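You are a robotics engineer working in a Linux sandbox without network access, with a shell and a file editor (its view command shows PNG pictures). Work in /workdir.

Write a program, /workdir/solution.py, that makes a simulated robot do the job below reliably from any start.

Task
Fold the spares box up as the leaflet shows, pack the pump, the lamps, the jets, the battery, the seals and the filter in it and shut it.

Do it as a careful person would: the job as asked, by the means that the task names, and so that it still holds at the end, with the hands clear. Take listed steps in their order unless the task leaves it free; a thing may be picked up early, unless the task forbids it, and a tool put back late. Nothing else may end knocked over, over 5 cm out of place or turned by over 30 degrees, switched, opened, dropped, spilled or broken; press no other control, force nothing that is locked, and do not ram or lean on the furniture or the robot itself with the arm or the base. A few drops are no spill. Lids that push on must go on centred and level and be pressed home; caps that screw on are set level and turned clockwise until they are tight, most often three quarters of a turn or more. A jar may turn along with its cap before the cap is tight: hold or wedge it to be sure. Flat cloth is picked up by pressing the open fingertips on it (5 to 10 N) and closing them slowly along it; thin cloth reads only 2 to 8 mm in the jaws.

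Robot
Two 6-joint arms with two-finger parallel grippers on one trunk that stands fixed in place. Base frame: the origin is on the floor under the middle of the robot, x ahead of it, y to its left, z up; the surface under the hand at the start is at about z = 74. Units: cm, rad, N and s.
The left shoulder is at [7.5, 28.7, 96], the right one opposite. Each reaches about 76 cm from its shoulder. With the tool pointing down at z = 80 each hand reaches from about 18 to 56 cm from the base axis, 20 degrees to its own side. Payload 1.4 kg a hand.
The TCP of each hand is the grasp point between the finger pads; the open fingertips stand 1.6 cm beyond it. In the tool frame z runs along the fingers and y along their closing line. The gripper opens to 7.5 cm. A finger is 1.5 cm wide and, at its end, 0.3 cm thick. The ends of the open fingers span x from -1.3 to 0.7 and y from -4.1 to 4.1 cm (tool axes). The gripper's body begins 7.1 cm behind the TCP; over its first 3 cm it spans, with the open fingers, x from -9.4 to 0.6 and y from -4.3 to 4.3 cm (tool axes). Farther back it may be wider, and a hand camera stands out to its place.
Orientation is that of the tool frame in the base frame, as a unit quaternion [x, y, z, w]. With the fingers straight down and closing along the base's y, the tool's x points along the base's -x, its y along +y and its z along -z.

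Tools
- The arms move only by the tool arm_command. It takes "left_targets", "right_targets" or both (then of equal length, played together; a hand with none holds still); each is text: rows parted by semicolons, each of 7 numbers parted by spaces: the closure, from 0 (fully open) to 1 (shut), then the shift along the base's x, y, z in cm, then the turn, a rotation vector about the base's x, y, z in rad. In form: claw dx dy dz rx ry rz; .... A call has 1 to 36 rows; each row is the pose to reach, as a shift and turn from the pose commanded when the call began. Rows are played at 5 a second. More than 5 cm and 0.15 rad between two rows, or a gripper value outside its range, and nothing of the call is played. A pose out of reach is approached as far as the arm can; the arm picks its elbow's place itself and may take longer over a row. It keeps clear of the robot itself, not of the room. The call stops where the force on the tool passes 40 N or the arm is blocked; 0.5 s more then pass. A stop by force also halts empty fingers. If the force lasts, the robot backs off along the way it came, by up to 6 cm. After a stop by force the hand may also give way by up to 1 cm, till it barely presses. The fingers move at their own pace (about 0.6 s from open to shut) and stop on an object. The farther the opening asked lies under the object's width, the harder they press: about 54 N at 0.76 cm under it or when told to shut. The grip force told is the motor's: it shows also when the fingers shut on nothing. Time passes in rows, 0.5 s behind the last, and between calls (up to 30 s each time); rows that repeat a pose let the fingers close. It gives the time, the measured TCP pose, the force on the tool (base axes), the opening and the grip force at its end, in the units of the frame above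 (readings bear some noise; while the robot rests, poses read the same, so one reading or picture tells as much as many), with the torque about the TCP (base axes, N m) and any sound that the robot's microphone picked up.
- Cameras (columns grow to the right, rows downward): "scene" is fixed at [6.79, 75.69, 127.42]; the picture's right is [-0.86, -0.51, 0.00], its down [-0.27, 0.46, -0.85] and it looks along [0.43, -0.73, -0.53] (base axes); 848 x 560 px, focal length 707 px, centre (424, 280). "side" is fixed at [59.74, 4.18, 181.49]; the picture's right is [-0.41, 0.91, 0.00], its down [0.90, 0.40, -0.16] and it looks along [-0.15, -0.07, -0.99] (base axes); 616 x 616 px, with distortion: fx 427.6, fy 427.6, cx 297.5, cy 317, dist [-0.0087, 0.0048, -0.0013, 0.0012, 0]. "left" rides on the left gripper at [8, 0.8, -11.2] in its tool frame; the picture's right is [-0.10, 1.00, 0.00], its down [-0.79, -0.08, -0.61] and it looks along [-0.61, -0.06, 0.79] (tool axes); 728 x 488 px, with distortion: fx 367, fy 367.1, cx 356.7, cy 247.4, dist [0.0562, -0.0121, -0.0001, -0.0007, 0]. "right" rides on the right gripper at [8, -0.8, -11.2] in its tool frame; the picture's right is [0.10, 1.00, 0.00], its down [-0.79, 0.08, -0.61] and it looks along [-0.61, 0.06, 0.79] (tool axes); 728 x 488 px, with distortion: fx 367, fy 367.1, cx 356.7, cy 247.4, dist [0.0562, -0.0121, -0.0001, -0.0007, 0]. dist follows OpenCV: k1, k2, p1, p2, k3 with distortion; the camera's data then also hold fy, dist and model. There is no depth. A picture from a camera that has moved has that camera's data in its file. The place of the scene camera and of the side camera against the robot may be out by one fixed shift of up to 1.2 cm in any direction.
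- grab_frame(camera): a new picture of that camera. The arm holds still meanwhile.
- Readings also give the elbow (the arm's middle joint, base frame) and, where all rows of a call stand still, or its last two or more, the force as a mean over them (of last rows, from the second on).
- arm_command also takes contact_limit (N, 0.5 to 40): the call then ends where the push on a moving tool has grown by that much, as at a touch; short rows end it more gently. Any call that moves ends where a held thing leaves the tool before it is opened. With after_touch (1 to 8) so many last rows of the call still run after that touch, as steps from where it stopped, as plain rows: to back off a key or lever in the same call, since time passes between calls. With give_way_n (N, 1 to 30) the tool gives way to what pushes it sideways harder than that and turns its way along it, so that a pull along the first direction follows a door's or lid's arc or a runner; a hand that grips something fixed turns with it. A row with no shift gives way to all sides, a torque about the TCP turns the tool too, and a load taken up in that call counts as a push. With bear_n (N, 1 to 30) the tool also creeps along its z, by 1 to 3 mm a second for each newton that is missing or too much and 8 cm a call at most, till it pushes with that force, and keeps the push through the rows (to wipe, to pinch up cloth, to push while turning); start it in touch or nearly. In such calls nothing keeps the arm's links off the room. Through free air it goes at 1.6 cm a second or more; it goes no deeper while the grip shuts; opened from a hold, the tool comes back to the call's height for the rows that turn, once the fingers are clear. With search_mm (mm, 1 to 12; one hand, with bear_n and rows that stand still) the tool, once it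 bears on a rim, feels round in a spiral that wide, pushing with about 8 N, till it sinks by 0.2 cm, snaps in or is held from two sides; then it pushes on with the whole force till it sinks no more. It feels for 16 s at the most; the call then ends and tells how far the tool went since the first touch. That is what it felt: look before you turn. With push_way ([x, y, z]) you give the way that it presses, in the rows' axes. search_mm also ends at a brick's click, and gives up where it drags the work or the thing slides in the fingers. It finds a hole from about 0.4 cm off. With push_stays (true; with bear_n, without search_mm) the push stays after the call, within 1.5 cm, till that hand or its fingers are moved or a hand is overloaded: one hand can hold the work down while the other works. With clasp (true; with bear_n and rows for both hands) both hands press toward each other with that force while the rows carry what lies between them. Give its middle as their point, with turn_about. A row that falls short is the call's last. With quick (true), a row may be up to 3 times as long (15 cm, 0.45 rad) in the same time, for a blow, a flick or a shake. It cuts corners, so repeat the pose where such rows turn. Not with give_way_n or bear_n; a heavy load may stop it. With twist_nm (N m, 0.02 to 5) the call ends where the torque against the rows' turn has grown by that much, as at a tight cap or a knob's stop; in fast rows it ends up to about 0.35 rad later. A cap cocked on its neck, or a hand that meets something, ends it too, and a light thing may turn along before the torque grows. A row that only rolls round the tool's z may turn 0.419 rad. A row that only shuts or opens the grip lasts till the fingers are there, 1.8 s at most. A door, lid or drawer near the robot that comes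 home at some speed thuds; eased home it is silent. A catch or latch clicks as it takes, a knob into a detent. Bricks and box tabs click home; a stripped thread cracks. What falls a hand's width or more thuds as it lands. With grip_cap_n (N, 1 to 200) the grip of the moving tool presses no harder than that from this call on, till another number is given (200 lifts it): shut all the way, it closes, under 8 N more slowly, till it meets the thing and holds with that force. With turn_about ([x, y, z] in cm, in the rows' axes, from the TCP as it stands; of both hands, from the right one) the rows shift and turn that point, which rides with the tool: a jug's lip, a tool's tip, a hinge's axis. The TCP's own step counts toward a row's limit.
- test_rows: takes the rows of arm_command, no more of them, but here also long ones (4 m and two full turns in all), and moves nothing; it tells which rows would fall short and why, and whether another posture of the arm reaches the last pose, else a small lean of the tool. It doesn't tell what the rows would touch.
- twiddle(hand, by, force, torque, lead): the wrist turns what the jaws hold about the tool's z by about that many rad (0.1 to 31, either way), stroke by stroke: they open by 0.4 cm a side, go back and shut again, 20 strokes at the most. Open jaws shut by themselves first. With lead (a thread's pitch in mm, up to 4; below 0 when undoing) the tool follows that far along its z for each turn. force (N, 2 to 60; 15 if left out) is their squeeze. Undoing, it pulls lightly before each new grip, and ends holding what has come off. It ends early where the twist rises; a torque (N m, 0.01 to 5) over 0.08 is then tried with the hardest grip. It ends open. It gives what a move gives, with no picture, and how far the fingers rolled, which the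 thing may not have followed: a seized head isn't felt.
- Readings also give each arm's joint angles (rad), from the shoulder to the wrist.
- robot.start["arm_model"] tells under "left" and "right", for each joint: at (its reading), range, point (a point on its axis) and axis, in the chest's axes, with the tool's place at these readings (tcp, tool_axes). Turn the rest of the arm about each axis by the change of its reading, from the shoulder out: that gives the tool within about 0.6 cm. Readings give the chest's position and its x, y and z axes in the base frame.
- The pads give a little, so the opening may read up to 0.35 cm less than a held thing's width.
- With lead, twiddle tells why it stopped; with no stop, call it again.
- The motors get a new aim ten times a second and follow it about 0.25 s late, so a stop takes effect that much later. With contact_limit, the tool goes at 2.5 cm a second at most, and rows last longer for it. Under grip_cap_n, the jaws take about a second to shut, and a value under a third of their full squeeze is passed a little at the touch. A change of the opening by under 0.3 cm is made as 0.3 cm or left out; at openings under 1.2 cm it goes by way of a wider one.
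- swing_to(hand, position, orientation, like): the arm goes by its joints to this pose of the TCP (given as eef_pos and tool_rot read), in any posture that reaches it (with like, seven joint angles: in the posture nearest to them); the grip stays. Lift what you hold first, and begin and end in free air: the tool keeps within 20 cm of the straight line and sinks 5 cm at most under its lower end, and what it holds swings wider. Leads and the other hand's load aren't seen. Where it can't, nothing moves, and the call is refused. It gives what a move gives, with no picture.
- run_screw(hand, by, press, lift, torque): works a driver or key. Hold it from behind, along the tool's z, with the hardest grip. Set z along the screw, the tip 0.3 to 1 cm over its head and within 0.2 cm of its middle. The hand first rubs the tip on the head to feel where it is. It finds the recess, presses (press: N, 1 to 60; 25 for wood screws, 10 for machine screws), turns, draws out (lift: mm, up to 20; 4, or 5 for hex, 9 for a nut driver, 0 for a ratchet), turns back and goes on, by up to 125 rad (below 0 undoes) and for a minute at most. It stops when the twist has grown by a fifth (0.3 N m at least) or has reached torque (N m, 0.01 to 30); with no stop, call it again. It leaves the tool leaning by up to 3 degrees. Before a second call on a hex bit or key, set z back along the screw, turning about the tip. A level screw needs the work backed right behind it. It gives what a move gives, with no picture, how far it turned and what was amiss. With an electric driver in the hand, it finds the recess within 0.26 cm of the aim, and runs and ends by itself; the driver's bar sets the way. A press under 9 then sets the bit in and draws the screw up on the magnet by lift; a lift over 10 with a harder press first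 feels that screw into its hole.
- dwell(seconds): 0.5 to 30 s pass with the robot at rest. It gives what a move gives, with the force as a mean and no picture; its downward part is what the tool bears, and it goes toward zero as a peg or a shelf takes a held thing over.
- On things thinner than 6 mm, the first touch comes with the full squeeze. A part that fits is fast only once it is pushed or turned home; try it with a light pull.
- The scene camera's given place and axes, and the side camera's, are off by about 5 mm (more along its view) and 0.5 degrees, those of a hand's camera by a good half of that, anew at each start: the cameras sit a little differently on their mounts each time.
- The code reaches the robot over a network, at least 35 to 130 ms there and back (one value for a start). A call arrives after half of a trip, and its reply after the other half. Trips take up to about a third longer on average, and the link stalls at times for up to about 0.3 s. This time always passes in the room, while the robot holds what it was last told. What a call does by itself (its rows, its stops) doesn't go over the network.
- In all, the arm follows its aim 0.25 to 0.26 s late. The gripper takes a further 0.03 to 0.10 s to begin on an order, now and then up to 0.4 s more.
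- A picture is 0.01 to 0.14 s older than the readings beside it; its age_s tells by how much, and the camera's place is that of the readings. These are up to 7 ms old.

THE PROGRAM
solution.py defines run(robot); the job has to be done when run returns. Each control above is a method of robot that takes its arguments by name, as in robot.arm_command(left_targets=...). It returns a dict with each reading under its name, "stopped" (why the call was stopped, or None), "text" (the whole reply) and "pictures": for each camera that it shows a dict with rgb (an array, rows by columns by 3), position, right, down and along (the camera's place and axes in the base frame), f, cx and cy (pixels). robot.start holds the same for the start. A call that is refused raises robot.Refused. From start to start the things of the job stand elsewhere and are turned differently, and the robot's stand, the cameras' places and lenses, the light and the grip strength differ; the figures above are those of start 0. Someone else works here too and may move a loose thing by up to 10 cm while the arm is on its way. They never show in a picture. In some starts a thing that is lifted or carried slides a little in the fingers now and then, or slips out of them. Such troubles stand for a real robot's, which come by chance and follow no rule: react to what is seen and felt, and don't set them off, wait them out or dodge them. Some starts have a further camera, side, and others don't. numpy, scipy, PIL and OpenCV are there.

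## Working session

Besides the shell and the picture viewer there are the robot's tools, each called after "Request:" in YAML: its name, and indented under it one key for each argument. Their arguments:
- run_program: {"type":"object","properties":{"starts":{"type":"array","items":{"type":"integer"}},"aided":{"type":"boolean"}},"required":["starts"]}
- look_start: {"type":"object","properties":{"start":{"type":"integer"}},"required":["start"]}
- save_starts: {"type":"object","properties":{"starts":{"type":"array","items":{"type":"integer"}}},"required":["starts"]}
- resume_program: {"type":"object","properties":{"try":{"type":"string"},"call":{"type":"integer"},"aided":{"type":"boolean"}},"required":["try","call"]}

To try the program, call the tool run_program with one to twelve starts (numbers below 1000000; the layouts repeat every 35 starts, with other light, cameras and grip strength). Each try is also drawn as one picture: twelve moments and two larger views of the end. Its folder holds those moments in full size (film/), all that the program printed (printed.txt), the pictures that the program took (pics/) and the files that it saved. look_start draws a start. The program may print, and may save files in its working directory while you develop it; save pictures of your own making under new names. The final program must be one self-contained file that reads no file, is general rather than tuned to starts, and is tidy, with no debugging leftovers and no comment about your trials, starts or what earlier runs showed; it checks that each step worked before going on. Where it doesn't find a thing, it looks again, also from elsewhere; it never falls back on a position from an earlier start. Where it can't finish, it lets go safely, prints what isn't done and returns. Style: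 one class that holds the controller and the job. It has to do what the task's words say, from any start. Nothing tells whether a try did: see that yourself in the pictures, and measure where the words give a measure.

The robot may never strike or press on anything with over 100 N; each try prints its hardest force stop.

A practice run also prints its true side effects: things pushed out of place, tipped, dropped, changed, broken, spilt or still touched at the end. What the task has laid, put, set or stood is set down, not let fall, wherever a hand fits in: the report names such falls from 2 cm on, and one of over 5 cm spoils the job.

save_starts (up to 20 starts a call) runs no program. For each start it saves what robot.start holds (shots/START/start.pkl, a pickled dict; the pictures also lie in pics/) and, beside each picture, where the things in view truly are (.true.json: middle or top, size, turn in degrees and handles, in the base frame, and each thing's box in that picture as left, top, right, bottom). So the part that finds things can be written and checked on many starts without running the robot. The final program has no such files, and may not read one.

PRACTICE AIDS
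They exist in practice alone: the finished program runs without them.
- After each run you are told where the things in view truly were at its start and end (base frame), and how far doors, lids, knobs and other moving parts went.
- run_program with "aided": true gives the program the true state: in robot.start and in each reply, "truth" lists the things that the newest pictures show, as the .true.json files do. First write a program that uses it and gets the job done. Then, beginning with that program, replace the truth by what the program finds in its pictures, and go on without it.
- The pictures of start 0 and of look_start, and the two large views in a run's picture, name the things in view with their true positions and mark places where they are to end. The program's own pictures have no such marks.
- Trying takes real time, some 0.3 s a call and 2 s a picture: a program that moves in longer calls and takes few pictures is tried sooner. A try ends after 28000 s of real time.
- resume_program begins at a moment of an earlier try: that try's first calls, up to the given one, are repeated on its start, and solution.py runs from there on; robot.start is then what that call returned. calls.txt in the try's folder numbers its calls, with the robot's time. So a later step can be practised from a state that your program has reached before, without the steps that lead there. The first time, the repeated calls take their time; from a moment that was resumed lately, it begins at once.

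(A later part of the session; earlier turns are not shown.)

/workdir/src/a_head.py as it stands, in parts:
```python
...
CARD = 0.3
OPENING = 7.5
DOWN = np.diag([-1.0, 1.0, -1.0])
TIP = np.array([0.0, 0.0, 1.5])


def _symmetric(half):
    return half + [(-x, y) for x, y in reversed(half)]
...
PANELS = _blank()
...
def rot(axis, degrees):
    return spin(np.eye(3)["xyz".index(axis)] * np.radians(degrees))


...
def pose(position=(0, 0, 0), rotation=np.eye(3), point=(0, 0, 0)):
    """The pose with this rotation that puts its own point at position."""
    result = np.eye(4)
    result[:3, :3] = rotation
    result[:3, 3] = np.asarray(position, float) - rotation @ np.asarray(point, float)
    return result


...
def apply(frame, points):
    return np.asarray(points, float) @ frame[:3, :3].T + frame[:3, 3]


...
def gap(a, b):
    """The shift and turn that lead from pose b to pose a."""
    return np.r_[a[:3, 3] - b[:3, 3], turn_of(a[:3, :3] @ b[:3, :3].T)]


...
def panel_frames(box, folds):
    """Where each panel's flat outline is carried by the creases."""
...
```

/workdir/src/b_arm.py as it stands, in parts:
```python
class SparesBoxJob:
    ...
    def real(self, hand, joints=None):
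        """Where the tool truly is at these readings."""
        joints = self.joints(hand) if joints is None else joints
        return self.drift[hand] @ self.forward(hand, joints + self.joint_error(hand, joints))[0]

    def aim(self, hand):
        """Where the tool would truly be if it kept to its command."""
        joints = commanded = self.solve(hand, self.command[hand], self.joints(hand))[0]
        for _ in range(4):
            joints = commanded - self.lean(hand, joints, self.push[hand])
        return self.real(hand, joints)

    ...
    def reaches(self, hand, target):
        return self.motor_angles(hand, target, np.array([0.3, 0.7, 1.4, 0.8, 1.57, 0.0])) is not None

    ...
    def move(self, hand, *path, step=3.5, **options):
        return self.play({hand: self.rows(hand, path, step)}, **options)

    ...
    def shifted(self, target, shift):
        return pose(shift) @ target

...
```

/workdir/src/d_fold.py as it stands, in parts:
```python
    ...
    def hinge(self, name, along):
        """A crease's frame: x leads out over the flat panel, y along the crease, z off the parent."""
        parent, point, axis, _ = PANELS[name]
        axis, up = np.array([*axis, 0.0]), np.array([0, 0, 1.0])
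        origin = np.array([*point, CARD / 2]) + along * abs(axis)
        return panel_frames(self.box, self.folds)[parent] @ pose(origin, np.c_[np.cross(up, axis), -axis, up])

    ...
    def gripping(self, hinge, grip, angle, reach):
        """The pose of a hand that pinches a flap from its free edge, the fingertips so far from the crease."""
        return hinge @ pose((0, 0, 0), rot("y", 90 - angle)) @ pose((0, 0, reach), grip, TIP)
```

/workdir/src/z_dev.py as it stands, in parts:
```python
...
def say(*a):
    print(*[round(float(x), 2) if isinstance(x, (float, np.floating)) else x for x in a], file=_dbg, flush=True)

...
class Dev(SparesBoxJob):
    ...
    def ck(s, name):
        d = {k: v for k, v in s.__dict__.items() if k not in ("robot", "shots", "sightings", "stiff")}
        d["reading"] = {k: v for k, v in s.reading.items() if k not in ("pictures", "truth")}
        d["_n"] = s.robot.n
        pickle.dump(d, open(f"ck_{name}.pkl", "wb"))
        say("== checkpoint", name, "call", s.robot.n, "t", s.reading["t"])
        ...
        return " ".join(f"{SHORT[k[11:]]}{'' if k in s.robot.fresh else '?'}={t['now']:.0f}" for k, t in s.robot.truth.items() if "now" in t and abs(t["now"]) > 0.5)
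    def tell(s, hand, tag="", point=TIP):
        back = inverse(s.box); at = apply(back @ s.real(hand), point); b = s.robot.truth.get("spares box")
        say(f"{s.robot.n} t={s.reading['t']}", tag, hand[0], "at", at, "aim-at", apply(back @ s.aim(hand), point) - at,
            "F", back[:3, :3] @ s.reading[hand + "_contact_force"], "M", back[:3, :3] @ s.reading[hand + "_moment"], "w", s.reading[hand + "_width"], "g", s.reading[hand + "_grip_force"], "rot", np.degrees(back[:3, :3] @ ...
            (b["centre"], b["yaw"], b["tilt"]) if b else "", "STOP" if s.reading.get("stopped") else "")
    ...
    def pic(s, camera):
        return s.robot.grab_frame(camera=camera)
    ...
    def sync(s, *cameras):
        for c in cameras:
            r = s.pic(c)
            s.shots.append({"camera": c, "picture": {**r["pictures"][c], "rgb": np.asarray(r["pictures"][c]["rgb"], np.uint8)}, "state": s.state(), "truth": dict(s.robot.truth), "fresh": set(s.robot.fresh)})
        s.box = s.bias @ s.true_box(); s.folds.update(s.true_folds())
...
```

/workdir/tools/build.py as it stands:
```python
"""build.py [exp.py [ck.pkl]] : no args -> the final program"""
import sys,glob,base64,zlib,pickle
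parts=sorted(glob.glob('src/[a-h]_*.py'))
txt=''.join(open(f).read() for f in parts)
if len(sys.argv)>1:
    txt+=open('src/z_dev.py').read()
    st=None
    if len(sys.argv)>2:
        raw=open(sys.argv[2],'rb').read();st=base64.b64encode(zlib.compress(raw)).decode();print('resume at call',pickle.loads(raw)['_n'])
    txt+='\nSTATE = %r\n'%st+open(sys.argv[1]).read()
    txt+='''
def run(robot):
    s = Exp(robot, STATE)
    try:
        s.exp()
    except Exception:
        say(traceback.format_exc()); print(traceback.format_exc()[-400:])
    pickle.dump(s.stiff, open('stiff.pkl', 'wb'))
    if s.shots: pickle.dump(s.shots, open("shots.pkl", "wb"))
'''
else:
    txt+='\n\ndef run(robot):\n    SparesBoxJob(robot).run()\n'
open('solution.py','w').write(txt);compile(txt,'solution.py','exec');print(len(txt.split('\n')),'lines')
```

Request:
resume_program:
  try: "runs/025_start10"
  call: 61
  aided: true

```text
start 10: the program ran to its end; ended at 179 s after 44 calls; force stops 0; side effects: none; picture: runs/026_start10/film.png
truly, at the start (base frame, cm): spares box middle [34.9, 1.3, 74.1], turned -9.0 degrees; pump middle [64.8, 42.1, 75.0], turned -92.0 degrees; spares box inside top [34.9, 1.5, 74.3], turned -9.0 degrees; lamps middle [21.8, 36.0, 74.8], turned 100.0 degrees; jets middle [48.6, 41.2, 74.9], turned -56.0 degrees; battery middle [47.7, -23.5, 75.0], turned -49.0 degrees; seals middle [22.6, -26.4, 74.8], turned 124.0 degrees; filter middle [32.2, -39.1, 75.0], turned -131.0 degrees; spares box left back ear middle [23.9, 13.9, 74.1], turned to 0.0 degrees (shut 90.0, open 0.0); spares box back wall middle [36.5, 12.0, 74.1], turned to -0.0 degrees (shut 90.0, open 0.0); spares box left lid wing middle [26.5, 24.3, 74.1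], turned to 0.0 degrees (shut 90.0, open 0.0); spares box lid middle [38.1, 22.2, 74.1], turned to 0.0 degrees (shut 90.0, open 0.0); spares box left side middle [22.2, 3.3, 74.1], turned to 0.0 degrees (shut 90.0, open 0.0); spares box lid flap middle [39.6, 32.0, 74.1], turned to 0.0 degrees (shut 90.0, open 0.0); spares box right back ear middle [49.2, 10.0, 74.1], turned to 0.0 degrees (shut 90.0, open 0.0); spares box right lid wing middle [49.7, 20.8, 74.1], turned to 0.0 degrees (shut 90.0, open 0.0)
truly, at the end (base frame, cm): spares box middle [34.4, 3.0, 74.2], turned -10.0 degrees; pump middle [64.8, 42.1, 75.0], turned -92.0 degrees; spares box inside top [34.4, 3.2, 74.3], turned -10.0 degrees; lamps middle [21.8, 36.0, 74.8], turned 100.0 degrees; jets middle [48.6, 41.2, 74.9], turned -56.0 degrees; battery middle [47.7, -23.5, 75.0], turned -49.0 degrees; seals middle [22.6, -26.4, 74.8], turned 124.0 degrees; filter middle [32.2, -39.1, 75.0], turned -131.0 degrees; spares box right side middle [45.6, 1.1, 76.5], turned to 62.9 degrees (shut 90.0, open 0.0); spares box right front ear middle [43.8, -9.5, 76.5], turned to -0.9 degrees (shut 90.0, open 0.0); spares box front wall middle [32.5, -7.6, 74.2], turned to 0.1 degrees (shut 90.0, open 0.0); spares box right back ear middle [47.4, 11.7, 76.5], turned to -0.9 degrees (shut 90.0, open 0.0); spares box wall top middle [32.0, -10.6, 74.2], turned to 0.0 degrees (shut 90.0, open 0.0); spares box back wall middle [36.2, 13.7, 74.2], turned to -0.0 degrees (shut 90.0, open 0.0); spares box inner wall middle [31.5, -13.5, 74.2], turned to -0.0 degrees (shut 90.0, open 0.0); spares box left lid wing middle [26.5, 26.2, 74.2], turned to 0.8 degrees (shut 90.0, open 0.0)
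truly, parts that move: spares box left back ear turns from 90 (shut) to 0 (open) degrees: 0 at the start, 0 to 0 on the way, 0 at the end; spares box back wall turns from 90 (shut) to 0 (open) degrees: -0 at the start, -0.5 to 0.2 on the way, -0 at the end; spares box left lid wing turns from 90 (shut) to 0 (open) degrees: 0 at the start, 0 to 0.8 on the way, 0.8 at the end; spares box lid turns from 90 (shut) to 0 (open) degrees: 0 at the start, 0 to 0 on the way, 0 at the end; spares box left side turns from 90 (shut) to 0 (open) degrees: 0 at the start, 0 to 1 on the way, 1 at the end; spares box lid flap turns from 90 (shut) to 0 (open) degrees: 0 at the start, 0 to 0 on the way, 0 at the end; spares box right back ear turns from 90 (shut) to 0 (open) degrees: 0 at the start, -7.9 to 0 on the way, -0.9 at the end; spares box right lid wing turns from 90 (shut) to 0 (open) degrees: 0 at the start, 0 to 0 on the way, 0 at the end
```

```bash
cd /workdir; cat $(ls -d runs/*|tail -1)/dbg.txt | cut -c1-230
```

```text
rest 53.2
64 t=92.2 pinch r at [10.12 -2.95  2.9 ] aim-at [ 0.03 -0.05 -0.25] F [-0.31 -0.56  1.3 ] M [-0.01  0.1   0.03] w 0.21 g 59.8 rot [0.3 0.4 0.1] | S+=89 | ([34.2, 2.1, 74.2], -10.0, 0) 
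66 t=94.2 top130 r at [ 8.36 -3.05  2.31] aim-at [ 0.18  0.04 -0.25] F [-0.2  -0.03  4.9 ] M [-0.07  0.11 -0.19] w 0.21 g 60.4 rot [ 0.3  0.5 -0.1] | S+=129 | ([34.2, 2.1, 74.1], -10.0, 0) 
rest 65.3
70 t=99.5 pinch r at [ 9.98 -3.45  2.6 ] aim-at [0.17 0.45 0.05] F [0.28 1.27 0.1 ] M [-0.04  0.06 -0.03] w 0.21 g 59.9 rot [-0.1  0.9  0. ] | S+=89 | ([34.1, 2.2, 74.2], -10.0, 0) 
72 t=101.5 top130 r at [ 8.42 -3.41  2.03] aim-at [0.13 0.4  0.04] F [ 0.01 -1.22  3.5 ] M [0.48 0.12 0.15] w 0.21 g 59.8 rot [-0.2  1.2 -0.4] | S+=129 | ([34.1, 2.2, 74.2], -10.0, 0) 
rest 68.5
76 t=107.3 pinch r at [ 9.97 -3.12  2.61] aim-at [0.18 0.12 0.04] F [ 0.51 -0.01  0.  ] M [0.08 0.05 0.05] w 0.21 g 60.0 rot [ 0.1  0.8 -0.2] | S+=89 | ([34.3, 2.5, 74.2], -10.0, 0) 
79 t=119.8 top130 r at [ 8.33 -3.16  2.06] aim-at [0.21 0.16 0.  ] F [-1.59 -0.79  3.8 ] M [ 0.18  0.06 -0.03] w 0.21 g 59.0 rot [ 0.3  1.2 -0.2] | S+=129 | ([34.3, 2.5, 74.1], -10.0, 0) 
rest 76.0
83 t=125.6 pinch r at [10.05 -3.34  2.2 ] aim-at [0.1  0.34 0.45] F [ 0.61  0.01 -0.6 ] M [ 0.03  0.02 -0.01] w 0.21 g 59.3 rot [-0.4  0.6  0.1] | S+=89 | ([34.4, 2.6, 74.2], -10.0, 0) 
85 t=128.2 top150 r at [ 8.24 -2.9   1.77] aim-at [-0.25 -0.1  -0.37] F [ 0.5  -2.86  8.8 ] M [0.39 1.51 0.24] w 0.31 g 60.1 rot [0.8 2.4 0.2] | S+=143 F+=-8 B+=-8 W-=1 | ([34.2, 3.0, 74.3], -9.0, 1) 
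rest 79.9
== checkpoint r80 call 87 t 131.6
89 t=135.6 down r at [ 7.66 -2.93  0.91] aim-at [-0.46 -0.86 -0.17] F [ 0.74  0.43 24.9 ] M [-0.06  0.9   0.01] w 7.44 g 0.1 rot [ 2.2 -0.9  0.1] | S+=80 F+=-1 B+=-1 W-=1 | ([34.4, 3.1, 74.1], -10.0, 0) 
90 t=137.4 rolled r at [ 6.19 -3.11  2.7 ] aim-at [ 0.16 -1.08 -0.15] F [-0.05  0.3  25.8 ] M [0.05 0.48 0.06] w 7.33 g 0.0 rot [2.9 0.6 0.4] | S+=82 F+=-1 B+=-1 W-=1 | ([34.4, 3.1, 74.1], -10.0, 0) 
92 t=138.8 w r at [ 5.57 -3.04  2.04] aim-at [ 0.08 -1.16 -0.18] F [-0.6  0.5 25.9] M [0.04 0.29 0.04] w 5.38 g 0.1 rot [2.8 1.2 0.8] | S+=80 F+=-1 B+=-1 W-?=1 S-=1 | ([34.4, 3.1, 74.1], -10.0, 0) 
94 t=140.2 w r at [ 4.9  -3.13  1.44] aim-at [ 0.23 -1.08 -0.1 ] F [ 0.47 -1.54 25.8 ] M [0.12 0.16 0.1 ] w 3.85 g 0.1 rot [2.1 1.1 0.9] | S+=80 F+=-1 B+=-1 W-?=1 S-=1 | ([34.4, 3.1, 74.1], -10.0, 0) 
96 t=141.7 w r at [ 4.72 -3.12  1.13] aim-at [ 0.06 -1.09 -0.14] F [-1.12 -1.11 25.8 ] M [0.11 0.04 0.02] w 2.89 g 0.0 rot [2.4 0.8 0.8] | S+=80 F+=-1 B+=-1 W-?=1 S-=1 | ([34.4, 3.1, 74.1], -10.0, 0) 
98 t=143.1 w r at [ 4.35 -3.19  0.77] aim-at [ 0.08 -1.02 -0.13] F [-0.86 -0.86 26.2 ] M [ 0.05 -0.05  0.04] w 1.85 g 0.0 rot [2.5 0.9 0.9] | S+=80 F+=-1 B+=-1 W-?=1 S-=1 | ([34.4, 3.1, 74.1], -10.0, 0) 
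100 t=144.5 w r at [ 4.24 -3.18  0.61] aim-at [-0.02 -1.04 -0.18] F [-0.79 -1.26 26.1 ] M [ 0.07 -0.09  0.03] w 1.3 g 0.1 rot [2.5 0.7 0.6] | S+=80 F+=-1 B+=-1 W-?=1 S-=1 | ([34.4, 3.1, 74.1], -10.0, 0) 
103 t=148.0 free r at [ 7.66 -2.63  7.8 ] aim-at [ 0.15 -0.27 -0.5 ] F [-1.83 -2.86  0.4 ] M [-0.01 -0.01  0.  ] w 7.49 g 0.1 rot [ 0.1 -0.3  0.1] | S+=63 F+=-1 B+=-1 W-=1 S-?=1 | ([34.4, 3.0, 74.2], -10.0, 0) 
== checkpoint side call 103 t 148.0
105 t=178.6  r at [ 7.79 -2.57  7.84] aim-at [ 0.02 -0.33 -0.54] F [ 0.27 -0.36 -0.3 ] M [-0.03 -0.02  0.01] w 7.49 g 0.1 rot [ 0.3 -0.5  0.1] | S+=63 F+=-1 B+=-1 W-=1 S-?=1 | ([34.4, 3.0, 74.2], -10.0, 0) 
```

```bash
cd /workdir; cat > exp/x8.py <<'EOF'
class Exp(Dev):
    def exp(s):
        h='right';G=rot('z',90)@DOWN;N=('side',1)
        s.bias=np.eye(4)
        for top,hold in ((112,20),(134,5),(134,5),(134,10),(134,20),(134,30)):
            s.sync(h);H=s.hinge(N,-3);a=s.folds[N];say('rest',a)
            T=s.shifted(s.gripping(H,G,90,2.5),H[:3,0]*3.5*np.cos(np.radians(a)))
            s.move(h,0.2,s.shifted(T,(0,0,4)),T)
            s.move(h,1,s.gripping(H,G,90,2.5),1,grip_cap_n=200)
            s.move(h,*[(s.gripping(H,G,x,2.5),(0,0,-3)) for x in np.linspace(90,top,4)[1:]])
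            if hold: s.reading=s.robot.dwell(seconds=hold)
            s.pic(h);s.tell(h,'top%d %d'%(top,hold))
            s.move(h,*[s.gripping(H,G,x,2.5) for x in np.linspace(top,90,4)[1:]],0.1,s.gripping(H,G,90,2.5),s.gripping(H,G,90,2.5),s.gripping(H,G,90,8))
        s.sync(h);H=s.hinge(N,-3);a=s.folds[N];say('rest',a)
        s.ck('side')
        s.reading=s.robot.dwell(seconds=30);s.pic(h);s.tell(h)
EOF
python3 tools/build.py exp/x8.py runs/025_start10/ck_pried.pkl
```

```text
resume at call 61
790 lines
```

Request:
resume_program:
  try: "runs/025_start10"
  call: 61
  aided: true

```text
start 10: the program ran to its end; ended at 264 s after 45 calls; force stops 0; side effects: none; picture: runs/027_start10/film.png
truly, at the start (base frame, cm): spares box middle [34.9, 1.3, 74.1], turned -9.0 degrees; pump middle [64.8, 42.1, 75.0], turned -92.0 degrees; spares box inside top [34.9, 1.5, 74.3], turned -9.0 degrees; lamps middle [21.8, 36.0, 74.8], turned 100.0 degrees; jets middle [48.6, 41.2, 74.9], turned -56.0 degrees; battery middle [47.7, -23.5, 75.0], turned -49.0 degrees; seals middle [22.6, -26.4, 74.8], turned 124.0 degrees; filter middle [32.2, -39.1, 75.0], turned -131.0 degrees; spares box left back ear middle [23.9, 13.9, 74.1], turned to 0.0 degrees (shut 90.0, open 0.0); spares box back wall middle [36.5, 12.0, 74.1], turned to -0.0 degrees (shut 90.0, open 0.0); spares box left lid wing middle [26.5, 24.3, 74.1], turned to 0.0 degrees (shut 90.0, open 0.0); spares box lid middle [38.1, 22.2, 74.1], turned to 0.0 degrees (shut 90.0, open 0.0); spares box left side middle [22.2, 3.3, 74.1], turned to 0.0 degrees (shut 90.0, open 0.0); spares box lid flap middle [39.6, 32.0, 74.1], turned to 0.0 degrees (shut 90.0, open 0.0); spares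 box right back ear middle [49.2, 10.0, 74.1], turned to 0.0 degrees (shut 90.0, open 0.0); spares box right lid wing middle [49.7, 20.8, 74.1], turned to 0.0 degrees (shut 90.0, open 0.0)
truly, at the end (base frame, cm): spares box middle [33.7, 4.0, 74.2], turned -10.0 degrees; pump middle [64.8, 42.1, 75.0], turned -92.0 degrees; spares box inside top [33.7, 4.2, 74.3], turned -10.0 degrees; lamps middle [21.8, 36.0, 74.8], turned 100.0 degrees; jets middle [48.6, 41.2, 74.9], turned -56.0 degrees; battery middle [47.7, -23.5, 75.0], turned -49.0 degrees; seals middle [22.6, -26.4, 74.8], turned 124.0 degrees; filter middle [32.2, -39.1, 75.0], turned -131.0 degrees; spares box right side middle [44.2, 2.2, 76.8], turned to 79.0 degrees (shut 90.0, open 0.0); spares box right front ear middle [42.3, -8.4, 76.7], turned to -0.2 degrees (shut 90.0, open 0.0); spares box right back ear middle [46.0, 12.8, 76.8], turned to -0.3 degrees (shut 90.0, open 0.0); spares box front wall middle [31.8, -6.7, 74.2], turned to 0.2 degrees (shut 90.0, open 0.0); spares box wall top middle [31.3, -9.6, 74.2], turned to -0.1 degrees (shut 90.0, open 0.0); spares box left lid wing middle [25.7, 27.1, 74.2], turned to 0.3 degrees (shut 90.0, open 0.0); spares box inner wall middle [30.8, -12.5, 74.2], turned to -0.0 degrees (shut 90.0, open 0.0); spares box lid middle [37.2, 24.8, 74.1], turned to 0.0 degrees (shut 90.0, open 0.0)
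truly, parts that move: spares box left back ear turns from 90 (shut) to 0 (open) degrees: 0 at the start, 0 to 0 on the way, 0 at the end; spares box back wall turns from 90 (shut) to 0 (open) degrees: -0 at the start, -0.4 to -0 on the way, -0 at the end; spares box left lid wing turns from 90 (shut) to 0 (open) degrees: 0 at the start, 0 to 0.3 on the way, 0.3 at the end; spares box lid turns from 90 (shut) to 0 (open) degrees: 0 at the start, 0 to 0 on the way, 0 at the end; spares box left side turns from 90 (shut) to 0 (open) degrees: 0 at the start, 0 to 0 on the way, 0 at the end; spares box lid flap turns from 90 (shut) to 0 (open) degrees: 0 at the start, 0 to 0 on the way, 0 at the end; spares box right back ear turns from 90 (shut) to 0 (open) degrees: 0 at the start, -0.4 to 0 on the way, -0.3 at the end; spares box right lid wing turns from 90 (shut) to 0 (open) degrees: 0 at the start, 0 to 0 on the way, 0 at the end
```

```bash
cd /workdir; cat $(ls -d runs/*|tail -1)/dbg.txt | cut -c1-230
```

```text
rest 53.2
67 t=114.5 top112 20 r at [ 9.06 -2.99  2.67] aim-at [ 0.15 -0.01 -0.2 ] F [0.18 0.13 4.  ] M [0.07 0.09 0.01] w 0.21 g 59.6 rot [0.4 1.  0.1] | S+=111 | ([34.2, 2.1, 74.1], -10.0, 0) 
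rest 65.1
74 t=127.9 top134 5 r at [ 8.42 -3.2   1.98] aim-at [-0.01  0.2  -0.03] F [ 0.4  -2.27  3.1 ] M [0.13 0.08 0.04] w 0.21 g 59.7 rot [ 0.3  0.7 -0.5] | S+=133 | ([34.4, 2.1, 74.1], -10.0, 0) 
rest 77.8
81 t=142.1 top134 5 r at [ 8.23 -3.44  1.54] aim-at [0.19 0.44 0.41] F [ 0.21 -1.18  2.7 ] M [ 0.11  0.04 -0.01] w 0.21 g 59.8 rot [-0.3  1.3 -0.3] | S+=133 | ([33.9, 2.5, 74.1], -10.0, 0) 
rest 78.5
88 t=161.3 top134 10 r at [ 8.41 -3.39  1.65] aim-at [0.01 0.39 0.3 ] F [-0.38 -1.89  2.9 ] M [-0.    0.08  0.  ] w 0.21 g 59.5 rot [-0.1  1.2 -0.5] | S+=133 | ([33.8, 2.9, 74.2], -10.0, 0) 
rest 78.5
95 t=190.2 top134 20 r at [ 8.31 -3.2   1.81] aim-at [0.1  0.2  0.13] F [ 0.65 -0.8   2.7 ] M [ 0.12  0.07 -0.06] w 0.21 g 60.3 rot [ 0.3  1.  -0.7] | S+=133 | ([33.8, 3.4, 74.1], -11.0, 0) 
rest 78.9
102 t=229.3 top134 30 r at [ 8.41 -3.14  1.76] aim-at [0.   0.14 0.19] F [ 1.04 -0.12  3.2 ] M [ 0.05  0.05 -0.02] w 0.21 g 60.1 rot [ 0.1  0.8 -0.4] | S+=133 | ([33.6, 3.8, 74.1], -10.0, 0) 
rest 79.0
== checkpoint side call 104 t 232.9
106 t=263.5  r at [10.21 -3.2   8.12] aim-at [0.07 0.02 0.03] F [ 0.23  0.45 -0.2 ] M [-0.03  0.    0.01] w 6.71 g 0.1 rot [-0.6  0.1  0.1] | S+=79 | ([33.7, 4.0, 74.2], -10.0, 0) 
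```

```bash
cd /workdir
cat > src/d_fold.py <<'EOF'

    # ---------------------------------------------------------------- folding

    def hinge(self, name, along):
        """A crease's frame: x leads out over the flat panel, y along the crease, z off the parent."""
        parent, point, axis, _ = PANELS[name]
        axis, up = np.array([*axis, 0.0]), np.array([0, 0, 1.0])
        origin = np.array([*point, CARD / 2]) + along * abs(axis)
        return panel_frames(self.box, self.folds)[parent] @ pose(origin, np.c_[np.cross(up, axis), -axis, up])

    def bearing(self, hand, point):
        """The direction in which an arm reaches out to a point."""
        x, y = (np.asarray(point) - self.chain[hand]["points"][0])[:2]
        return np.degrees(np.arctan2(y, x))

    def hold(self, hand, spot, force):
        """Pin the blank to the table with the shut fingers."""
        point = apply(self.box, (*spot, CARD))
        target = pose(point, rot("z", self.bearing(hand, point)) @ rot("y", -25) @ DOWN, TIP + (0.6, 0, 0.1))
        self.move(hand, 1, self.shifted(target, (0, 0, 12)), self.shifted(target, (0, 0, 1.5)), grip_cap_n=20)
        self.move(hand, self.shifted(target, (0, 0, -0.4)), (target, (0, 0, -force)), step=1.2)

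    def let_go(self, hand):
        self.move(hand, self.aim(hand), self.shifted(self.aim(hand), (0, 0, 12)))

    def straddle(self, hinge, length, angle, grip, roll=0.0, width=OPENING, press=0.0, lift=0.0):
        """The pose and push of a hand whose inner fingertip stands on the parent, the outer finger beyond the edge."""
        inward = np.array([0, -np.sign(grip[0, 1]) * width / 2, 0])
        foot = (length * np.cos(np.radians(angle)) + 0.5 - OPENING, 0, CARD / 2)
        target = hinge @ pose(foot, rot("y", -roll) @ grip, TIP + inward)
        arm, down = target[:3, :3] @ inward, -hinge[:3, 2]
        return target, np.r_[(press - lift) * down, np.cross(arm, (press + lift) * down)]

    def pry(self, hand, hinge, length, angle, grip, roll, squeeze=14, press=24):
        """Raise a low flap: one fingertip holds its parent down, the other drags its edge up as the hand rolls."""
        def at(*stance):
            return self.straddle(hinge, length, angle, grip, *stance)

        start = at(-2.3)[0]
        self.move(hand, 0, self.shifted(start, (0, 0, 2 + length * np.sin(np.radians(angle)))))
        self.move(hand, self.shifted(start, (0, 0, -0.6)), at(-2.3, OPENING, press - 4, -4), step=1.2)
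        self.move(hand, 0.6, at(-2.3, 7.0, press - 4, -4), step=1, grip_cap_n=squeeze)
        self.move(hand, at(roll, 6.5, press, 4), step=3)
        if self.reading[hand + "_grip_force"] > 3:
            self.rest(2)
        self.tell(hand, 'rolled')
        self.move(hand, 0, at(roll / 3, OPENING, press / 2), at(0)[0], self.shifted(start, (0, 0, 7)))

    def rest(self, seconds):
        self.reading = self.robot.dwell(seconds=seconds)

    def gripping(self, hinge, grip, angle, reach):
        """The pose of a hand that pinches a flap from its free edge, the fingertips so far from the crease."""
        return hinge @ pose((0, 0, 0), rot("y", 90 - angle)) @ pose((0, 0, reach), grip, TIP)

    def bend(self, hand, hinge, angle, grip, top):
        """Pinch a raised flap, swing it over to top, and hold it there while the crease sets."""
        upright = self.gripping(hinge, grip, 90, 2.3)
        astride = self.shifted(upright, hinge[:3, 0] * 3.3 * np.cos(np.radians(angle)))
        arc = [self.gripping(hinge, grip, a, 2.3) for a in np.linspace(90, top, 5)]
        self.move(hand, 0.2, self.shifted(astride, (0, 0, 4.5)), astride)
        self.move(hand, 1, upright, 1, grip_cap_n=200)
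        if 0.08 < self.reading[hand + "_width"] < 0.6:
            self.move(hand, *[(target, (0, 0, -3)) for target in arc[1:]])
            self.rest(SETTING)
            self.tell(hand, 'top')
        self.move(hand, *arc[-2::-1], 0.3, upright, upright, self.shifted(upright, (0, 0, 5.5)))

    def ear_grip(self, name, flip, angle):
        """The pose of a hand that pinches an ear from above."""
        end, side = (-1 if name[0] == "front ear" else 1), name[1]
        swing = pose((side * 10.15, end * 7.83, 0), rot("z", end * side * angle))
        return self.box @ swing @ pose((0, end * (4.5 if flip * end < 0 else 3.8), 3.2), rot("z", 90 * flip) @ DOWN, TIP)

    def swing_ear(self, hand, name, top):
        """Pinch an ear and swing it toward top, as far as the wrist goes."""
        angle, plans = self.folds[name], []
        for flip in (1, -1):
            for first in angle + np.array([0, 15, 30]):
                angles = [a for a in np.linspace(first, top, 13)]
                fine = np.cumprod([self.reaches(hand, self.ear_grip(name, flip, a)) for a in angles])
                if fine[1]:
                    plans.append((angles[fine.sum() - 1] - 0.1 * first, flip, angles[:fine.sum()]))
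        _, flip, angles = max(plans)
        say('ear plan', flip, angles[0], angles[-1])
        arc = [self.ear_grip(name, flip, a) for a in angles]
        side = panel_frames(self.box, self.folds)[name]
        astride = self.shifted(arc[0], (apply(side, (name[1] * 14.2, (-1 if name[0] == "front ear" else 1) * 11.8, 0.15)) - apply(arc[0], TIP)) * (1, 1, 0))
        self.move(hand, 0.3, self.shifted(astride, (0, 0, 5)), astride)
        self.move(hand, 1, arc[0], 1, grip_cap_n=200)
        self.tell(hand, 'pinch')
        self.move(hand, *arc[1:])
        self.rest(SETTING)
        self.tell(hand, 'top')
        back = [self.ear_grip(name, flip, a) for a in np.linspace(angles[-1], max(angles[0], SET * (angles[-1] - 8)), 5)]
        self.move(hand, *back[1:], 0.5, back[-1], back[-1], self.shifted(back[-1], (0, 0, 5)))
EOF
python3 - <<'EOF'
p='/workdir/src/a_head.py';t=open(p).read()
t=t.replace('''TIP = np.array([0.0, 0.0, 1.5])
''','''TIP = np.array([0.0, 0.0, 1.5])
SET = 0.63  # the share of a fold, beyond its first 8 degrees, that a crease keeps
SETTING = 3.5  # seconds for which a fold is held
''')
open(p,'w').write(t)
p='/workdir/src/z_dev.py';t=open(p).read()
t=t.replace('''    def tell(s, hand, tag="", point=TIP):
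''','''    def tell(s, hand, tag="", point=TIP):
        if tag in ("top", "rolled") or tag.endswith("!"): s.pic(hand)
''')
t=t.replace('''"aim-at", apply''','''"lag", apply''').replace('''"M", back[:3, :3] @ s.reading[hand + "_moment"], ''','').replace('''"rot", np.degrees(back[:3, :3] @ gap(s.real(hand), s.aim(hand))[3:]).round(1), ''','')
open(p,'w').write(t)
EOF
cat > exp/x9.py <<'EOF'
class Exp(Dev):
    def exp(s):
        h='right';s.sync(h)
        s.hold('left',(0,18),12);s.tell('left','held')
        N=('front ear',1)
        for k in range(3):
            if s.folds[N]>84:break
            s.swing_ear(h,N,149);s.sync(h);s.tell(h,'free')
        s.let_go('left');s.ck('ear1')
        N=('side',-1);G=rot('z',-90)@DOWN
        s.move(h,s.box@pose((-12,-4,11),rot('z',90)@DOWN,TIP))
        for k in range(7):
            s.sync(h);a=s.folds[N];s.tell(h,'free');H=s.hinge(N,-4)
            if a>76:break
            if a<40: s.pry(h,H,5.3,a,G,18 if a<3.5 else 42)
            else: s.bend(h,H,a,G,136)
        s.ck('side2')
        s.hold('left',(0,18),12);s.tell('left','held')
        N=('front ear',-1)
        for k in range(3):
            if s.folds[N]>84:break
            s.swing_ear(h,N,149);s.sync(h);s.tell(h,'free')
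        s.let_go('left');s.sync('scene');s.ck('ear2')
EOF
python3 tools/build.py exp/x9.py runs/027_start10/ck_side.pkl
```

```text
resume at call 104
862 lines
```

Request:
resume_program:
  try: "runs/027_start10"
  call: 104
  aided: true

```text
start 10: the program ran to its end; ended at 327 s after 63 calls; force stops 0; side effects: spares box lid is still touched; picture: runs/028_start10/film.png
truly, at the start (base frame, cm): spares box middle [34.9, 1.3, 74.1], turned -9.0 degrees; pump middle [64.8, 42.1, 75.0], turned -92.0 degrees; spares box inside top [34.9, 1.5, 74.3], turned -9.0 degrees; lamps middle [21.8, 36.0, 74.8], turned 100.0 degrees; jets middle [48.6, 41.2, 74.9], turned -56.0 degrees; battery middle [47.7, -23.5, 75.0], turned -49.0 degrees; seals middle [22.6, -26.4, 74.8], turned 124.0 degrees; filter middle [32.2, -39.1, 75.0], turned -131.0 degrees; spares box left back ear middle [23.9, 13.9, 74.1], turned to 0.0 degrees (shut 90.0, open 0.0); spares box back wall middle [36.5, 12.0, 74.1], turned to -0.0 degrees (shut 90.0, open 0.0); spares box left lid wing middle [26.5, 24.3, 74.1], turned to 0.0 degrees (shut 90.0, open 0.0); spares box lid middle [38.1, 22.2, 74.1], turned to 0.0 degrees (shut 90.0, open 0.0); spares box left side middle [22.2, 3.3, 74.1], turned to 0.0 degrees (shut 90.0, open 0.0); spares box lid flap middle [39.6, 32.0, 74.1], turned to 0.0 degrees (shut 90.0, open 0.0); spares box right back ear middle [49.2, 10.0, 74.1], turned to 0.0 degrees (shut 90.0, open 0.0); spares box right lid wing middle [49.7, 20.8, 74.1], turned to 0.0 degrees (shut 90.0, open 0.0)
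truly, at the end (base frame, cm): spares box middle [33.7, 4.0, 74.2], turned -10.0 degrees; pump middle [64.8, 42.1, 75.0], turned -92.0 degrees; spares box inside top [33.7, 4.2, 74.3], turned -10.0 degrees; lamps middle [21.8, 36.0, 74.8], turned 100.0 degrees; jets middle [48.6, 41.2, 74.9], turned -56.0 degrees; battery middle [47.7, -23.5, 75.0], turned -49.0 degrees; seals middle [22.6, -26.4, 74.8], turned 124.0 degrees; filter middle [32.2, -39.1, 75.0], turned -131.0 degrees; spares box lid middle [37.2, 24.8, 74.1], turned to 0.1 degrees (shut 90.0, open 0.0); spares box back wall middle [35.5, 14.7, 74.2], turned to -0.1 degrees (shut 90.0, open 0.0); spares box right lid wing middle [48.9, 23.1, 74.2], turned to 0.2 degrees (shut 90.0, open 0.0); spares box left lid wing middle [25.7, 27.1, 74.2], turned to 0.3 degrees (shut 90.0, open 0.0); spares box lid flap middle [38.9, 34.5, 74.2], turned to 0.1 degrees (shut 90.0, open 0.0); spares box right back ear middle [46.0, 12.8, 76.8], turned to -0.3 degrees (shut 90.0, open 0.0); spares box left back ear middle [22.9, 16.8, 74.2], turned to 0.5 degrees (shut 90.0, open 0.0); spares box left side middle [21.0, 6.2, 74.2], turned to 0.1 degrees (shut 90.0, open 0.0)
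truly, parts that move: spares box left back ear turns from 90 (shut) to 0 (open) degrees: 0 at the start, 0 to 0.5 on the way, 0.5 at the end; spares box back wall turns from 90 (shut) to 0 (open) degrees: -0 at the start, -2.8 to 0.5 on the way, -0.1 at the end; spares box left lid wing turns from 90 (shut) to 0 (open) degrees: 0 at the start, 0 to 0.3 on the way, 0.3 at the end; spares box lid turns from 90 (shut) to 0 (open) degrees: 0 at the start, -0.1 to 2.2 on the way, 0.1 at the end; spares box left side turns from 90 (shut) to 0 (open) degrees: 0 at the start, 0 to 0.4 on the way, 0.1 at the end; spares box lid flap turns from 90 (shut) to 0 (open) degrees: 0 at the start, 0 to 0.1 on the way, 0.1 at the end; spares box right back ear turns from 90 (shut) to 0 (open) degrees: 0 at the start, -0.4 to 0 on the way, -0.3 at the end; spares box right lid wing turns from 90 (shut) to 0 (open) degrees: 0 at the start, 0 to 0.2 on the way, 0.2 at the end
^^^^^^^^^^^^^^^^^^^^^^^^^^^^^^^^^^^^^^^^^^^^^^^^^^^
  File "solution.py", line 367, in move
    return self.play({hand: self.rows(hand, path, step)}, **options)
                            ~~~~~~~~~^^^^^^^^^^^^^^^^^^
  File "solution.py", line 335, in rows
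    raise Unfinished(f"the {hand} hand can't reach {np.round(target[:3, 3])}")
<run_path>.Unfinished: the right hand can't reach [18. -5. 84.]
```

```bash
cd /workdir; cat $(ls -d runs/*|tail -1)/dbg.txt | cut -c1-230
```

```text
107 t=237.7 held l at [ 0.41 17.86  0.76] lag [-0.01  0.11 -0.16] F [-2.49  0.27 13.  ] w 0.08 g 2.4 | S+=79 | ([33.7, 4.0, 74.2], -10.0, 0) 
ear plan 1 -0.2 149.0
109 t=240.7 pinch r at [ 10.04 -12.11   3.  ] lag [ 0.13 -0.22  0.2 ] F [ 1.01  1.19 -0.4 ] w 0.21 g 59.9 | S+=89 fr=1 bk=-3 lid=2 | ([33.6, 4.0, 74.2], -10.0, 1) 
112 t=250.2 top r at [ 7.56 -4.11  3.11] lag [0.27 0.14 0.09] F [-0.42 -0.48 -0.6 ] w 0.21 g 59.7 | S+=90 F+=146 fr=1 | ([33.6, 4.0, 74.2], -10.0, 1) 
114 t=254.2 free r at [ 5.66 -7.87  7.67] lag [ 0.09 -0.04  0.53] F [-0.42 -0.48  0.1 ] w 3.69 g 0.1 | S+=79 F+=84 fr=1 bk=-1 | ([33.6, 4.0, 74.2], -10.0, 0) 
== checkpoint ear1 call 115 t 256.2
117 t=259.4 free r at [-11.89  -3.92  10.92] lag [-0.11 -0.08  0.08] F [ 0.49  1.81 -0.1 ] w 3.69 g 0.1 | S+?=79 F+?=84 fr=1 bk=-1 F-=1 | ([33.6, 4.0, 74.2], -10.0, 0) 
   ! 118 right hand out of reach, approached as far as the arm can: row 3 (row 3: the arm would meet the robot's body; short by 0.6 cm and 0.0 rad)
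   ! stopped 119 stopped in row 10 (right hand): the arm was blocked (hand on something outside); the commanded pose is now the measured one
   ! 120 right hand out of reach, approached as far as the arm can: row 1 (row 1: the arm would meet the robot's body; short by 0.7 cm and 0.017 rad)
122 t=266.1 rolled r at [-8.75 -1.75  2.17] lag [-2.82 -2.33 -0.87] F [ 0.28  1.88 -0.4 ] w 3.59 g 0.2 | S+?=79 F+?=84 fr=1 F-=1 | ([33.7, 4.0, 74.1], -10.0, 0) 
124 t=268.8 free r at [-9.57 -1.41 11.66] lag [-2.72 -2.61 -4.51] F [ 0.09 -1.1  -1.3 ] w 7.49 g 0.1 | S+?=79 F+?=84 fr?=1 F-=1 | ([33.7, 4.0, 74.1], -10.0, 0) 
   ! 126 right hand out of reach, approached as far as the arm can: row 6 (row 6: the arm would meet the robot's body; short by 0.3 cm and 0.0 rad)
129 t=274.7 rolled r at [-7.49 -0.69  4.36] lag [-4.09 -3.39 -3.05] F [-0.72 -1.65  0.4 ] w 2.99 g 0.0 | S+?=79 F+=84 fr=1 F-=1 | ([33.7, 4.0, 74.1], -10.0, 0) 
131 t=277.6 free r at [-8.08 -0.28 14.2 ] lag [-4.11 -3.72 -7.05] F [ 0.5  -1.13  0.  ] w 7.46 g 0.1 | S+?=79 F+?=84 fr?=1 F-=1 | ([33.7, 4.0, 74.1], -10.0, 0) 
136 t=283.9 rolled r at [-7.59 -0.6   4.53] lag [-3.98 -3.48 -3.22] F [-1.54 -2.2   0.9 ] w 3.56 g 0.0 | S+?=79 F+=84 fr=1 F-=1 | ([33.7, 4.0, 74.1], -10.0, 0) 
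138 t=286.6 free r at [-8.06 -0.21 14.22] lag [-4.13 -3.79 -7.07] F [ 0.39  0.07 -1.4 ] w 7.49 g 0.1 | S+?=79 F+?=84 fr?=1 F-=1 | ([33.7, 4.0, 74.1], -10.0, 0) 
143 t=293.3 rolled r at [-7.63 -0.8   4.51] lag [-3.94 -3.28 -3.2 ] F [-1.16 -2.03  0.7 ] w 2.99 g 0.1 | S+?=79 F+=84 fr=1 F-=1 | ([33.7, 4.0, 74.1], -10.0, 0) 
145 t=296.0 free r at [-8.42 -0.03 14.23] lag [-3.78 -3.97 -7.08] F [-0.03  0.2  -0.8 ] w 7.49 g 0.0 | S+?=79 F+?=84 fr?=1 F-=1 | ([33.7, 4.0, 74.1], -10.0, 0) 
150 t=302.4 rolled r at [-7.52 -0.5   4.38] lag [-4.05 -3.58 -3.07] F [-0.03 -0.41  0.1 ] w 3.3 g 0.0 | S+?=79 F+=84 fr=1 F-=1 | ([33.7, 4.0, 74.1], -10.0, 0) 
152 t=305.1 free r at [-8.23 -0.24 14.3 ] lag [-3.97 -3.76 -7.15] F [ 0.03  0.41 -0.4 ] w 7.46 g 0.1 | S+?=79 F+?=84 fr?=1 F-=1 | ([33.7, 4.0, 74.1], -10.0, 0) 
157 t=311.4 rolled r at [-7.49 -0.56  4.38] lag [-4.08 -3.51 -3.08] F [ 0.35 -0.24  0.8 ] w 3.56 g 0.1 | S+?=79 F+=84 fr=1 F-=1 | ([33.7, 4.0, 74.1], -10.0, 0) 
159 t=314.1 free r at [-8.06 -0.01 14.43] lag [-4.14 -3.99 -7.28] F [0.95 2.1  0.  ] w 7.49 g 0.1 | S+?=79 F+?=84 fr?=1 F-=1 | ([33.7, 4.0, 74.1], -10.0, 0) 
164 t=320.9 rolled r at [-7.72 -0.66  4.61] lag [-3.86 -3.41 -3.3 ] F [-2.11 -2.4   0.3 ] w 2.99 g 0.0 | S+?=79 F+=84 fr=1 F-=1 | ([33.7, 4.0, 74.1], -10.0, 0) 
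== checkpoint side2 call 165 t 323.6
167 t=326.5 held l at [ 0.43 18.12  0.75] lag [-0.03 -0.15 -0.14] F [ 0.78 -0.98 11.4 ] w 0.03 g 0.0 | S+?=79 F+?=84 fr?=1 F-?=1 | ([33.7, 4.0, 74.2], -10.0, 0) 
ear plan -1 30.7 149.0
Traceback (most recent call last):
  File "solution.py", line 857, in run
    s.exp()
    ~~~~~^^
  File "solution.py", line 851, in exp
    s.swing_ear(h,N,149);s.sync(h);s.tell(h,'free')
    ~~~~~~~~~~~^^^^^^^^^
  File "solution.py", line 738, in swing_ear
    self.move(hand, 0.3, self.shifted(astride, (0, 0, 5)), astride)
    ~~~~~~~~~^^^^^^^^^^^^^^^^^^^^^^^^^^^^^^^^^^^^^^^^^^^^^^^^^^^^^^
  File "solution.py", line 367, in move
    return self.play({hand: self.rows(hand, path, step)}, **options)
                            ~~~~~~~~~^^^^^^^^^^^^^^^^^^
  File "solution.py", line 335, in rows
    raise Unfinished(f"the {hand} hand can't reach {np.round(target[:3, 3])}")
<run_path>.Unfinished: the right hand can't reach [18. -5. 84.]
```

```bash
cd /workdir; sed -n 116,122p runs/028_start10/calls.txt | cut -c1-400; cat > exp/x10.py <<'EOF'
class Exp(Dev):
    def exp(s):
        h='right';s.sync(h)
        s.move('left',pose((30,36,92),DOWN))
        r=s.robot.test_rows(right_targets="0 -30 0 0 0 0 0");say(r)
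        for P in (4,10):
            s.sync(h);s.hold(h,(0,3),P);s.tell(h,'held!')
            T=s.aim(h)
            for k in (1,2,3):
                s.move(h,(s.shifted(T,(0.7*k,-2*k,0)),(0.15*P,-0.4*P,-P)),step=1);s.tell(h,'drag!')
            s.let_go(h);s.tell(h,'free!')
        say({k:v for k,v in s.reading.items() if k!='truth'})
EOF
python3 tools/build.py exp/x10.py runs/028_start10/ck_ear1.pkl
```

```text
116 259.4 s arm_command
117 259.5 s grab_frame
118 260.7 s arm_command
119 263.2 s arm_command
120 264.7 s arm_command
121 266.1 s arm_command
122 266.2 s grab_frame
resume at call 115
851 lines
```

Request:
resume_program:
  try: "runs/028_start10"
  call: 115
  aided: true

```text
start 10: the program ran to its end; ended at 278 s after 27 calls; force stops 0; side effects: none; picture: runs/029_start10/film.png
truly, at the start (base frame, cm): spares box middle [34.9, 1.3, 74.1], turned -9.0 degrees; pump middle [64.8, 42.1, 75.0], turned -92.0 degrees; spares box inside top [34.9, 1.5, 74.3], turned -9.0 degrees; lamps middle [21.8, 36.0, 74.8], turned 100.0 degrees; jets middle [48.6, 41.2, 74.9], turned -56.0 degrees; battery middle [47.7, -23.5, 75.0], turned -49.0 degrees; seals middle [22.6, -26.4, 74.8], turned 124.0 degrees; filter middle [32.2, -39.1, 75.0], turned -131.0 degrees; spares box left back ear middle [23.9, 13.9, 74.1], turned to 0.0 degrees (shut 90.0, open 0.0); spares box back wall middle [36.5, 12.0, 74.1], turned to -0.0 degrees (shut 90.0, open 0.0); spares box left lid wing middle [26.5, 24.3, 74.1], turned to 0.0 degrees (shut 90.0, open 0.0); spares box lid middle [38.1, 22.2, 74.1], turned to 0.0 degrees (shut 90.0, open 0.0); spares box left side middle [22.2, 3.3, 74.1], turned to 0.0 degrees (shut 90.0, open 0.0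); spares box lid flap middle [39.6, 32.0, 74.1], turned to 0.0 degrees (shut 90.0, open 0.0); spares box right back ear middle [49.2, 10.0, 74.1], turned to 0.0 degrees (shut 90.0, open 0.0); spares box right lid wing middle [49.7, 20.8, 74.1], turned to 0.0 degrees (shut 90.0, open 0.0)
truly, at the end (base frame, cm): spares box middle [34.2, 2.5, 74.1], turned -10.0 degrees; pump middle [64.8, 42.1, 75.0], turned -92.0 degrees; spares box inside top [34.2, 2.7, 74.3], turned -10.0 degrees; lamps middle [21.8, 36.0, 74.8], turned 100.0 degrees; jets middle [48.6, 41.2, 74.9], turned -56.0 degrees; battery middle [47.7, -23.5, 75.0], turned -49.0 degrees; seals middle [22.6, -26.4, 74.8], turned 124.0 degrees; filter middle [32.2, -39.1, 75.0], turned -131.0 degrees; spares box right front ear middle [40.5, -6.8, 77.3], turned to 83.5 degrees (shut 90.0, open 0.0); spares box right side middle [44.7, 0.7, 76.8], turned to 78.8 degrees (shut 90.0, open 0.0); spares box front wall middle [32.4, -8.2, 74.2], turned to 0.1 degrees (shut 90.0, open 0.0); spares box wall top middle [31.9, -11.1, 74.2], turned to -0.0 degrees (shut 90.0, open 0.0); spares box right back ear middle [46.5, 11.3, 76.7], turned to -0.3 degrees (shut 90.0, open 0.0); spares box back wall middle [36.0, 13.2, 74.2], turned to 0.0 degrees (shut 90.0, open 0.0); spares box lid flap middle [39.4, 33.0, 74.2], turned to 0.1 degrees (shut 90.0, open 0.0); spares box inner wall middle [31.4, -14.0, 74.2], turned to -0.0 degrees (shut 90.0, open 0.0)
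truly, parts that move: spares box left back ear turns from 90 (shut) to 0 (open) degrees: 0 at the start, 0 to 0.5 on the way, 0.5 at the end; spares box back wall turns from 90 (shut) to 0 (open) degrees: -0 at the start, -2.8 to 0.5 on the way, 0 at the end; spares box left lid wing turns from 90 (shut) to 0 (open) degrees: 0 at the start, 0 to 0.3 on the way, 0.3 at the end; spares box lid turns from 90 (shut) to 0 (open) degrees: 0 at the start, 0 to 2.2 on the way, 0.4 at the end; spares box left side turns from 90 (shut) to 0 (open) degrees: 0 at the start, 0 to 0.4 on the way, 0.4 at the end; spares box lid flap turns from 90 (shut) to 0 (open) degrees: 0 at the start, 0 to 0.1 on the way, 0.1 at the end; spares box right back ear turns from 90 (shut) to 0 (open) degrees: 0 at the start, -0.3 to 0 on the way, -0.3 at the end; spares box right lid wing turns from 90 (shut) to 0 (open) degrees: 0 at the start, 0 to 0.2 on the way, 0.2 at the end
```

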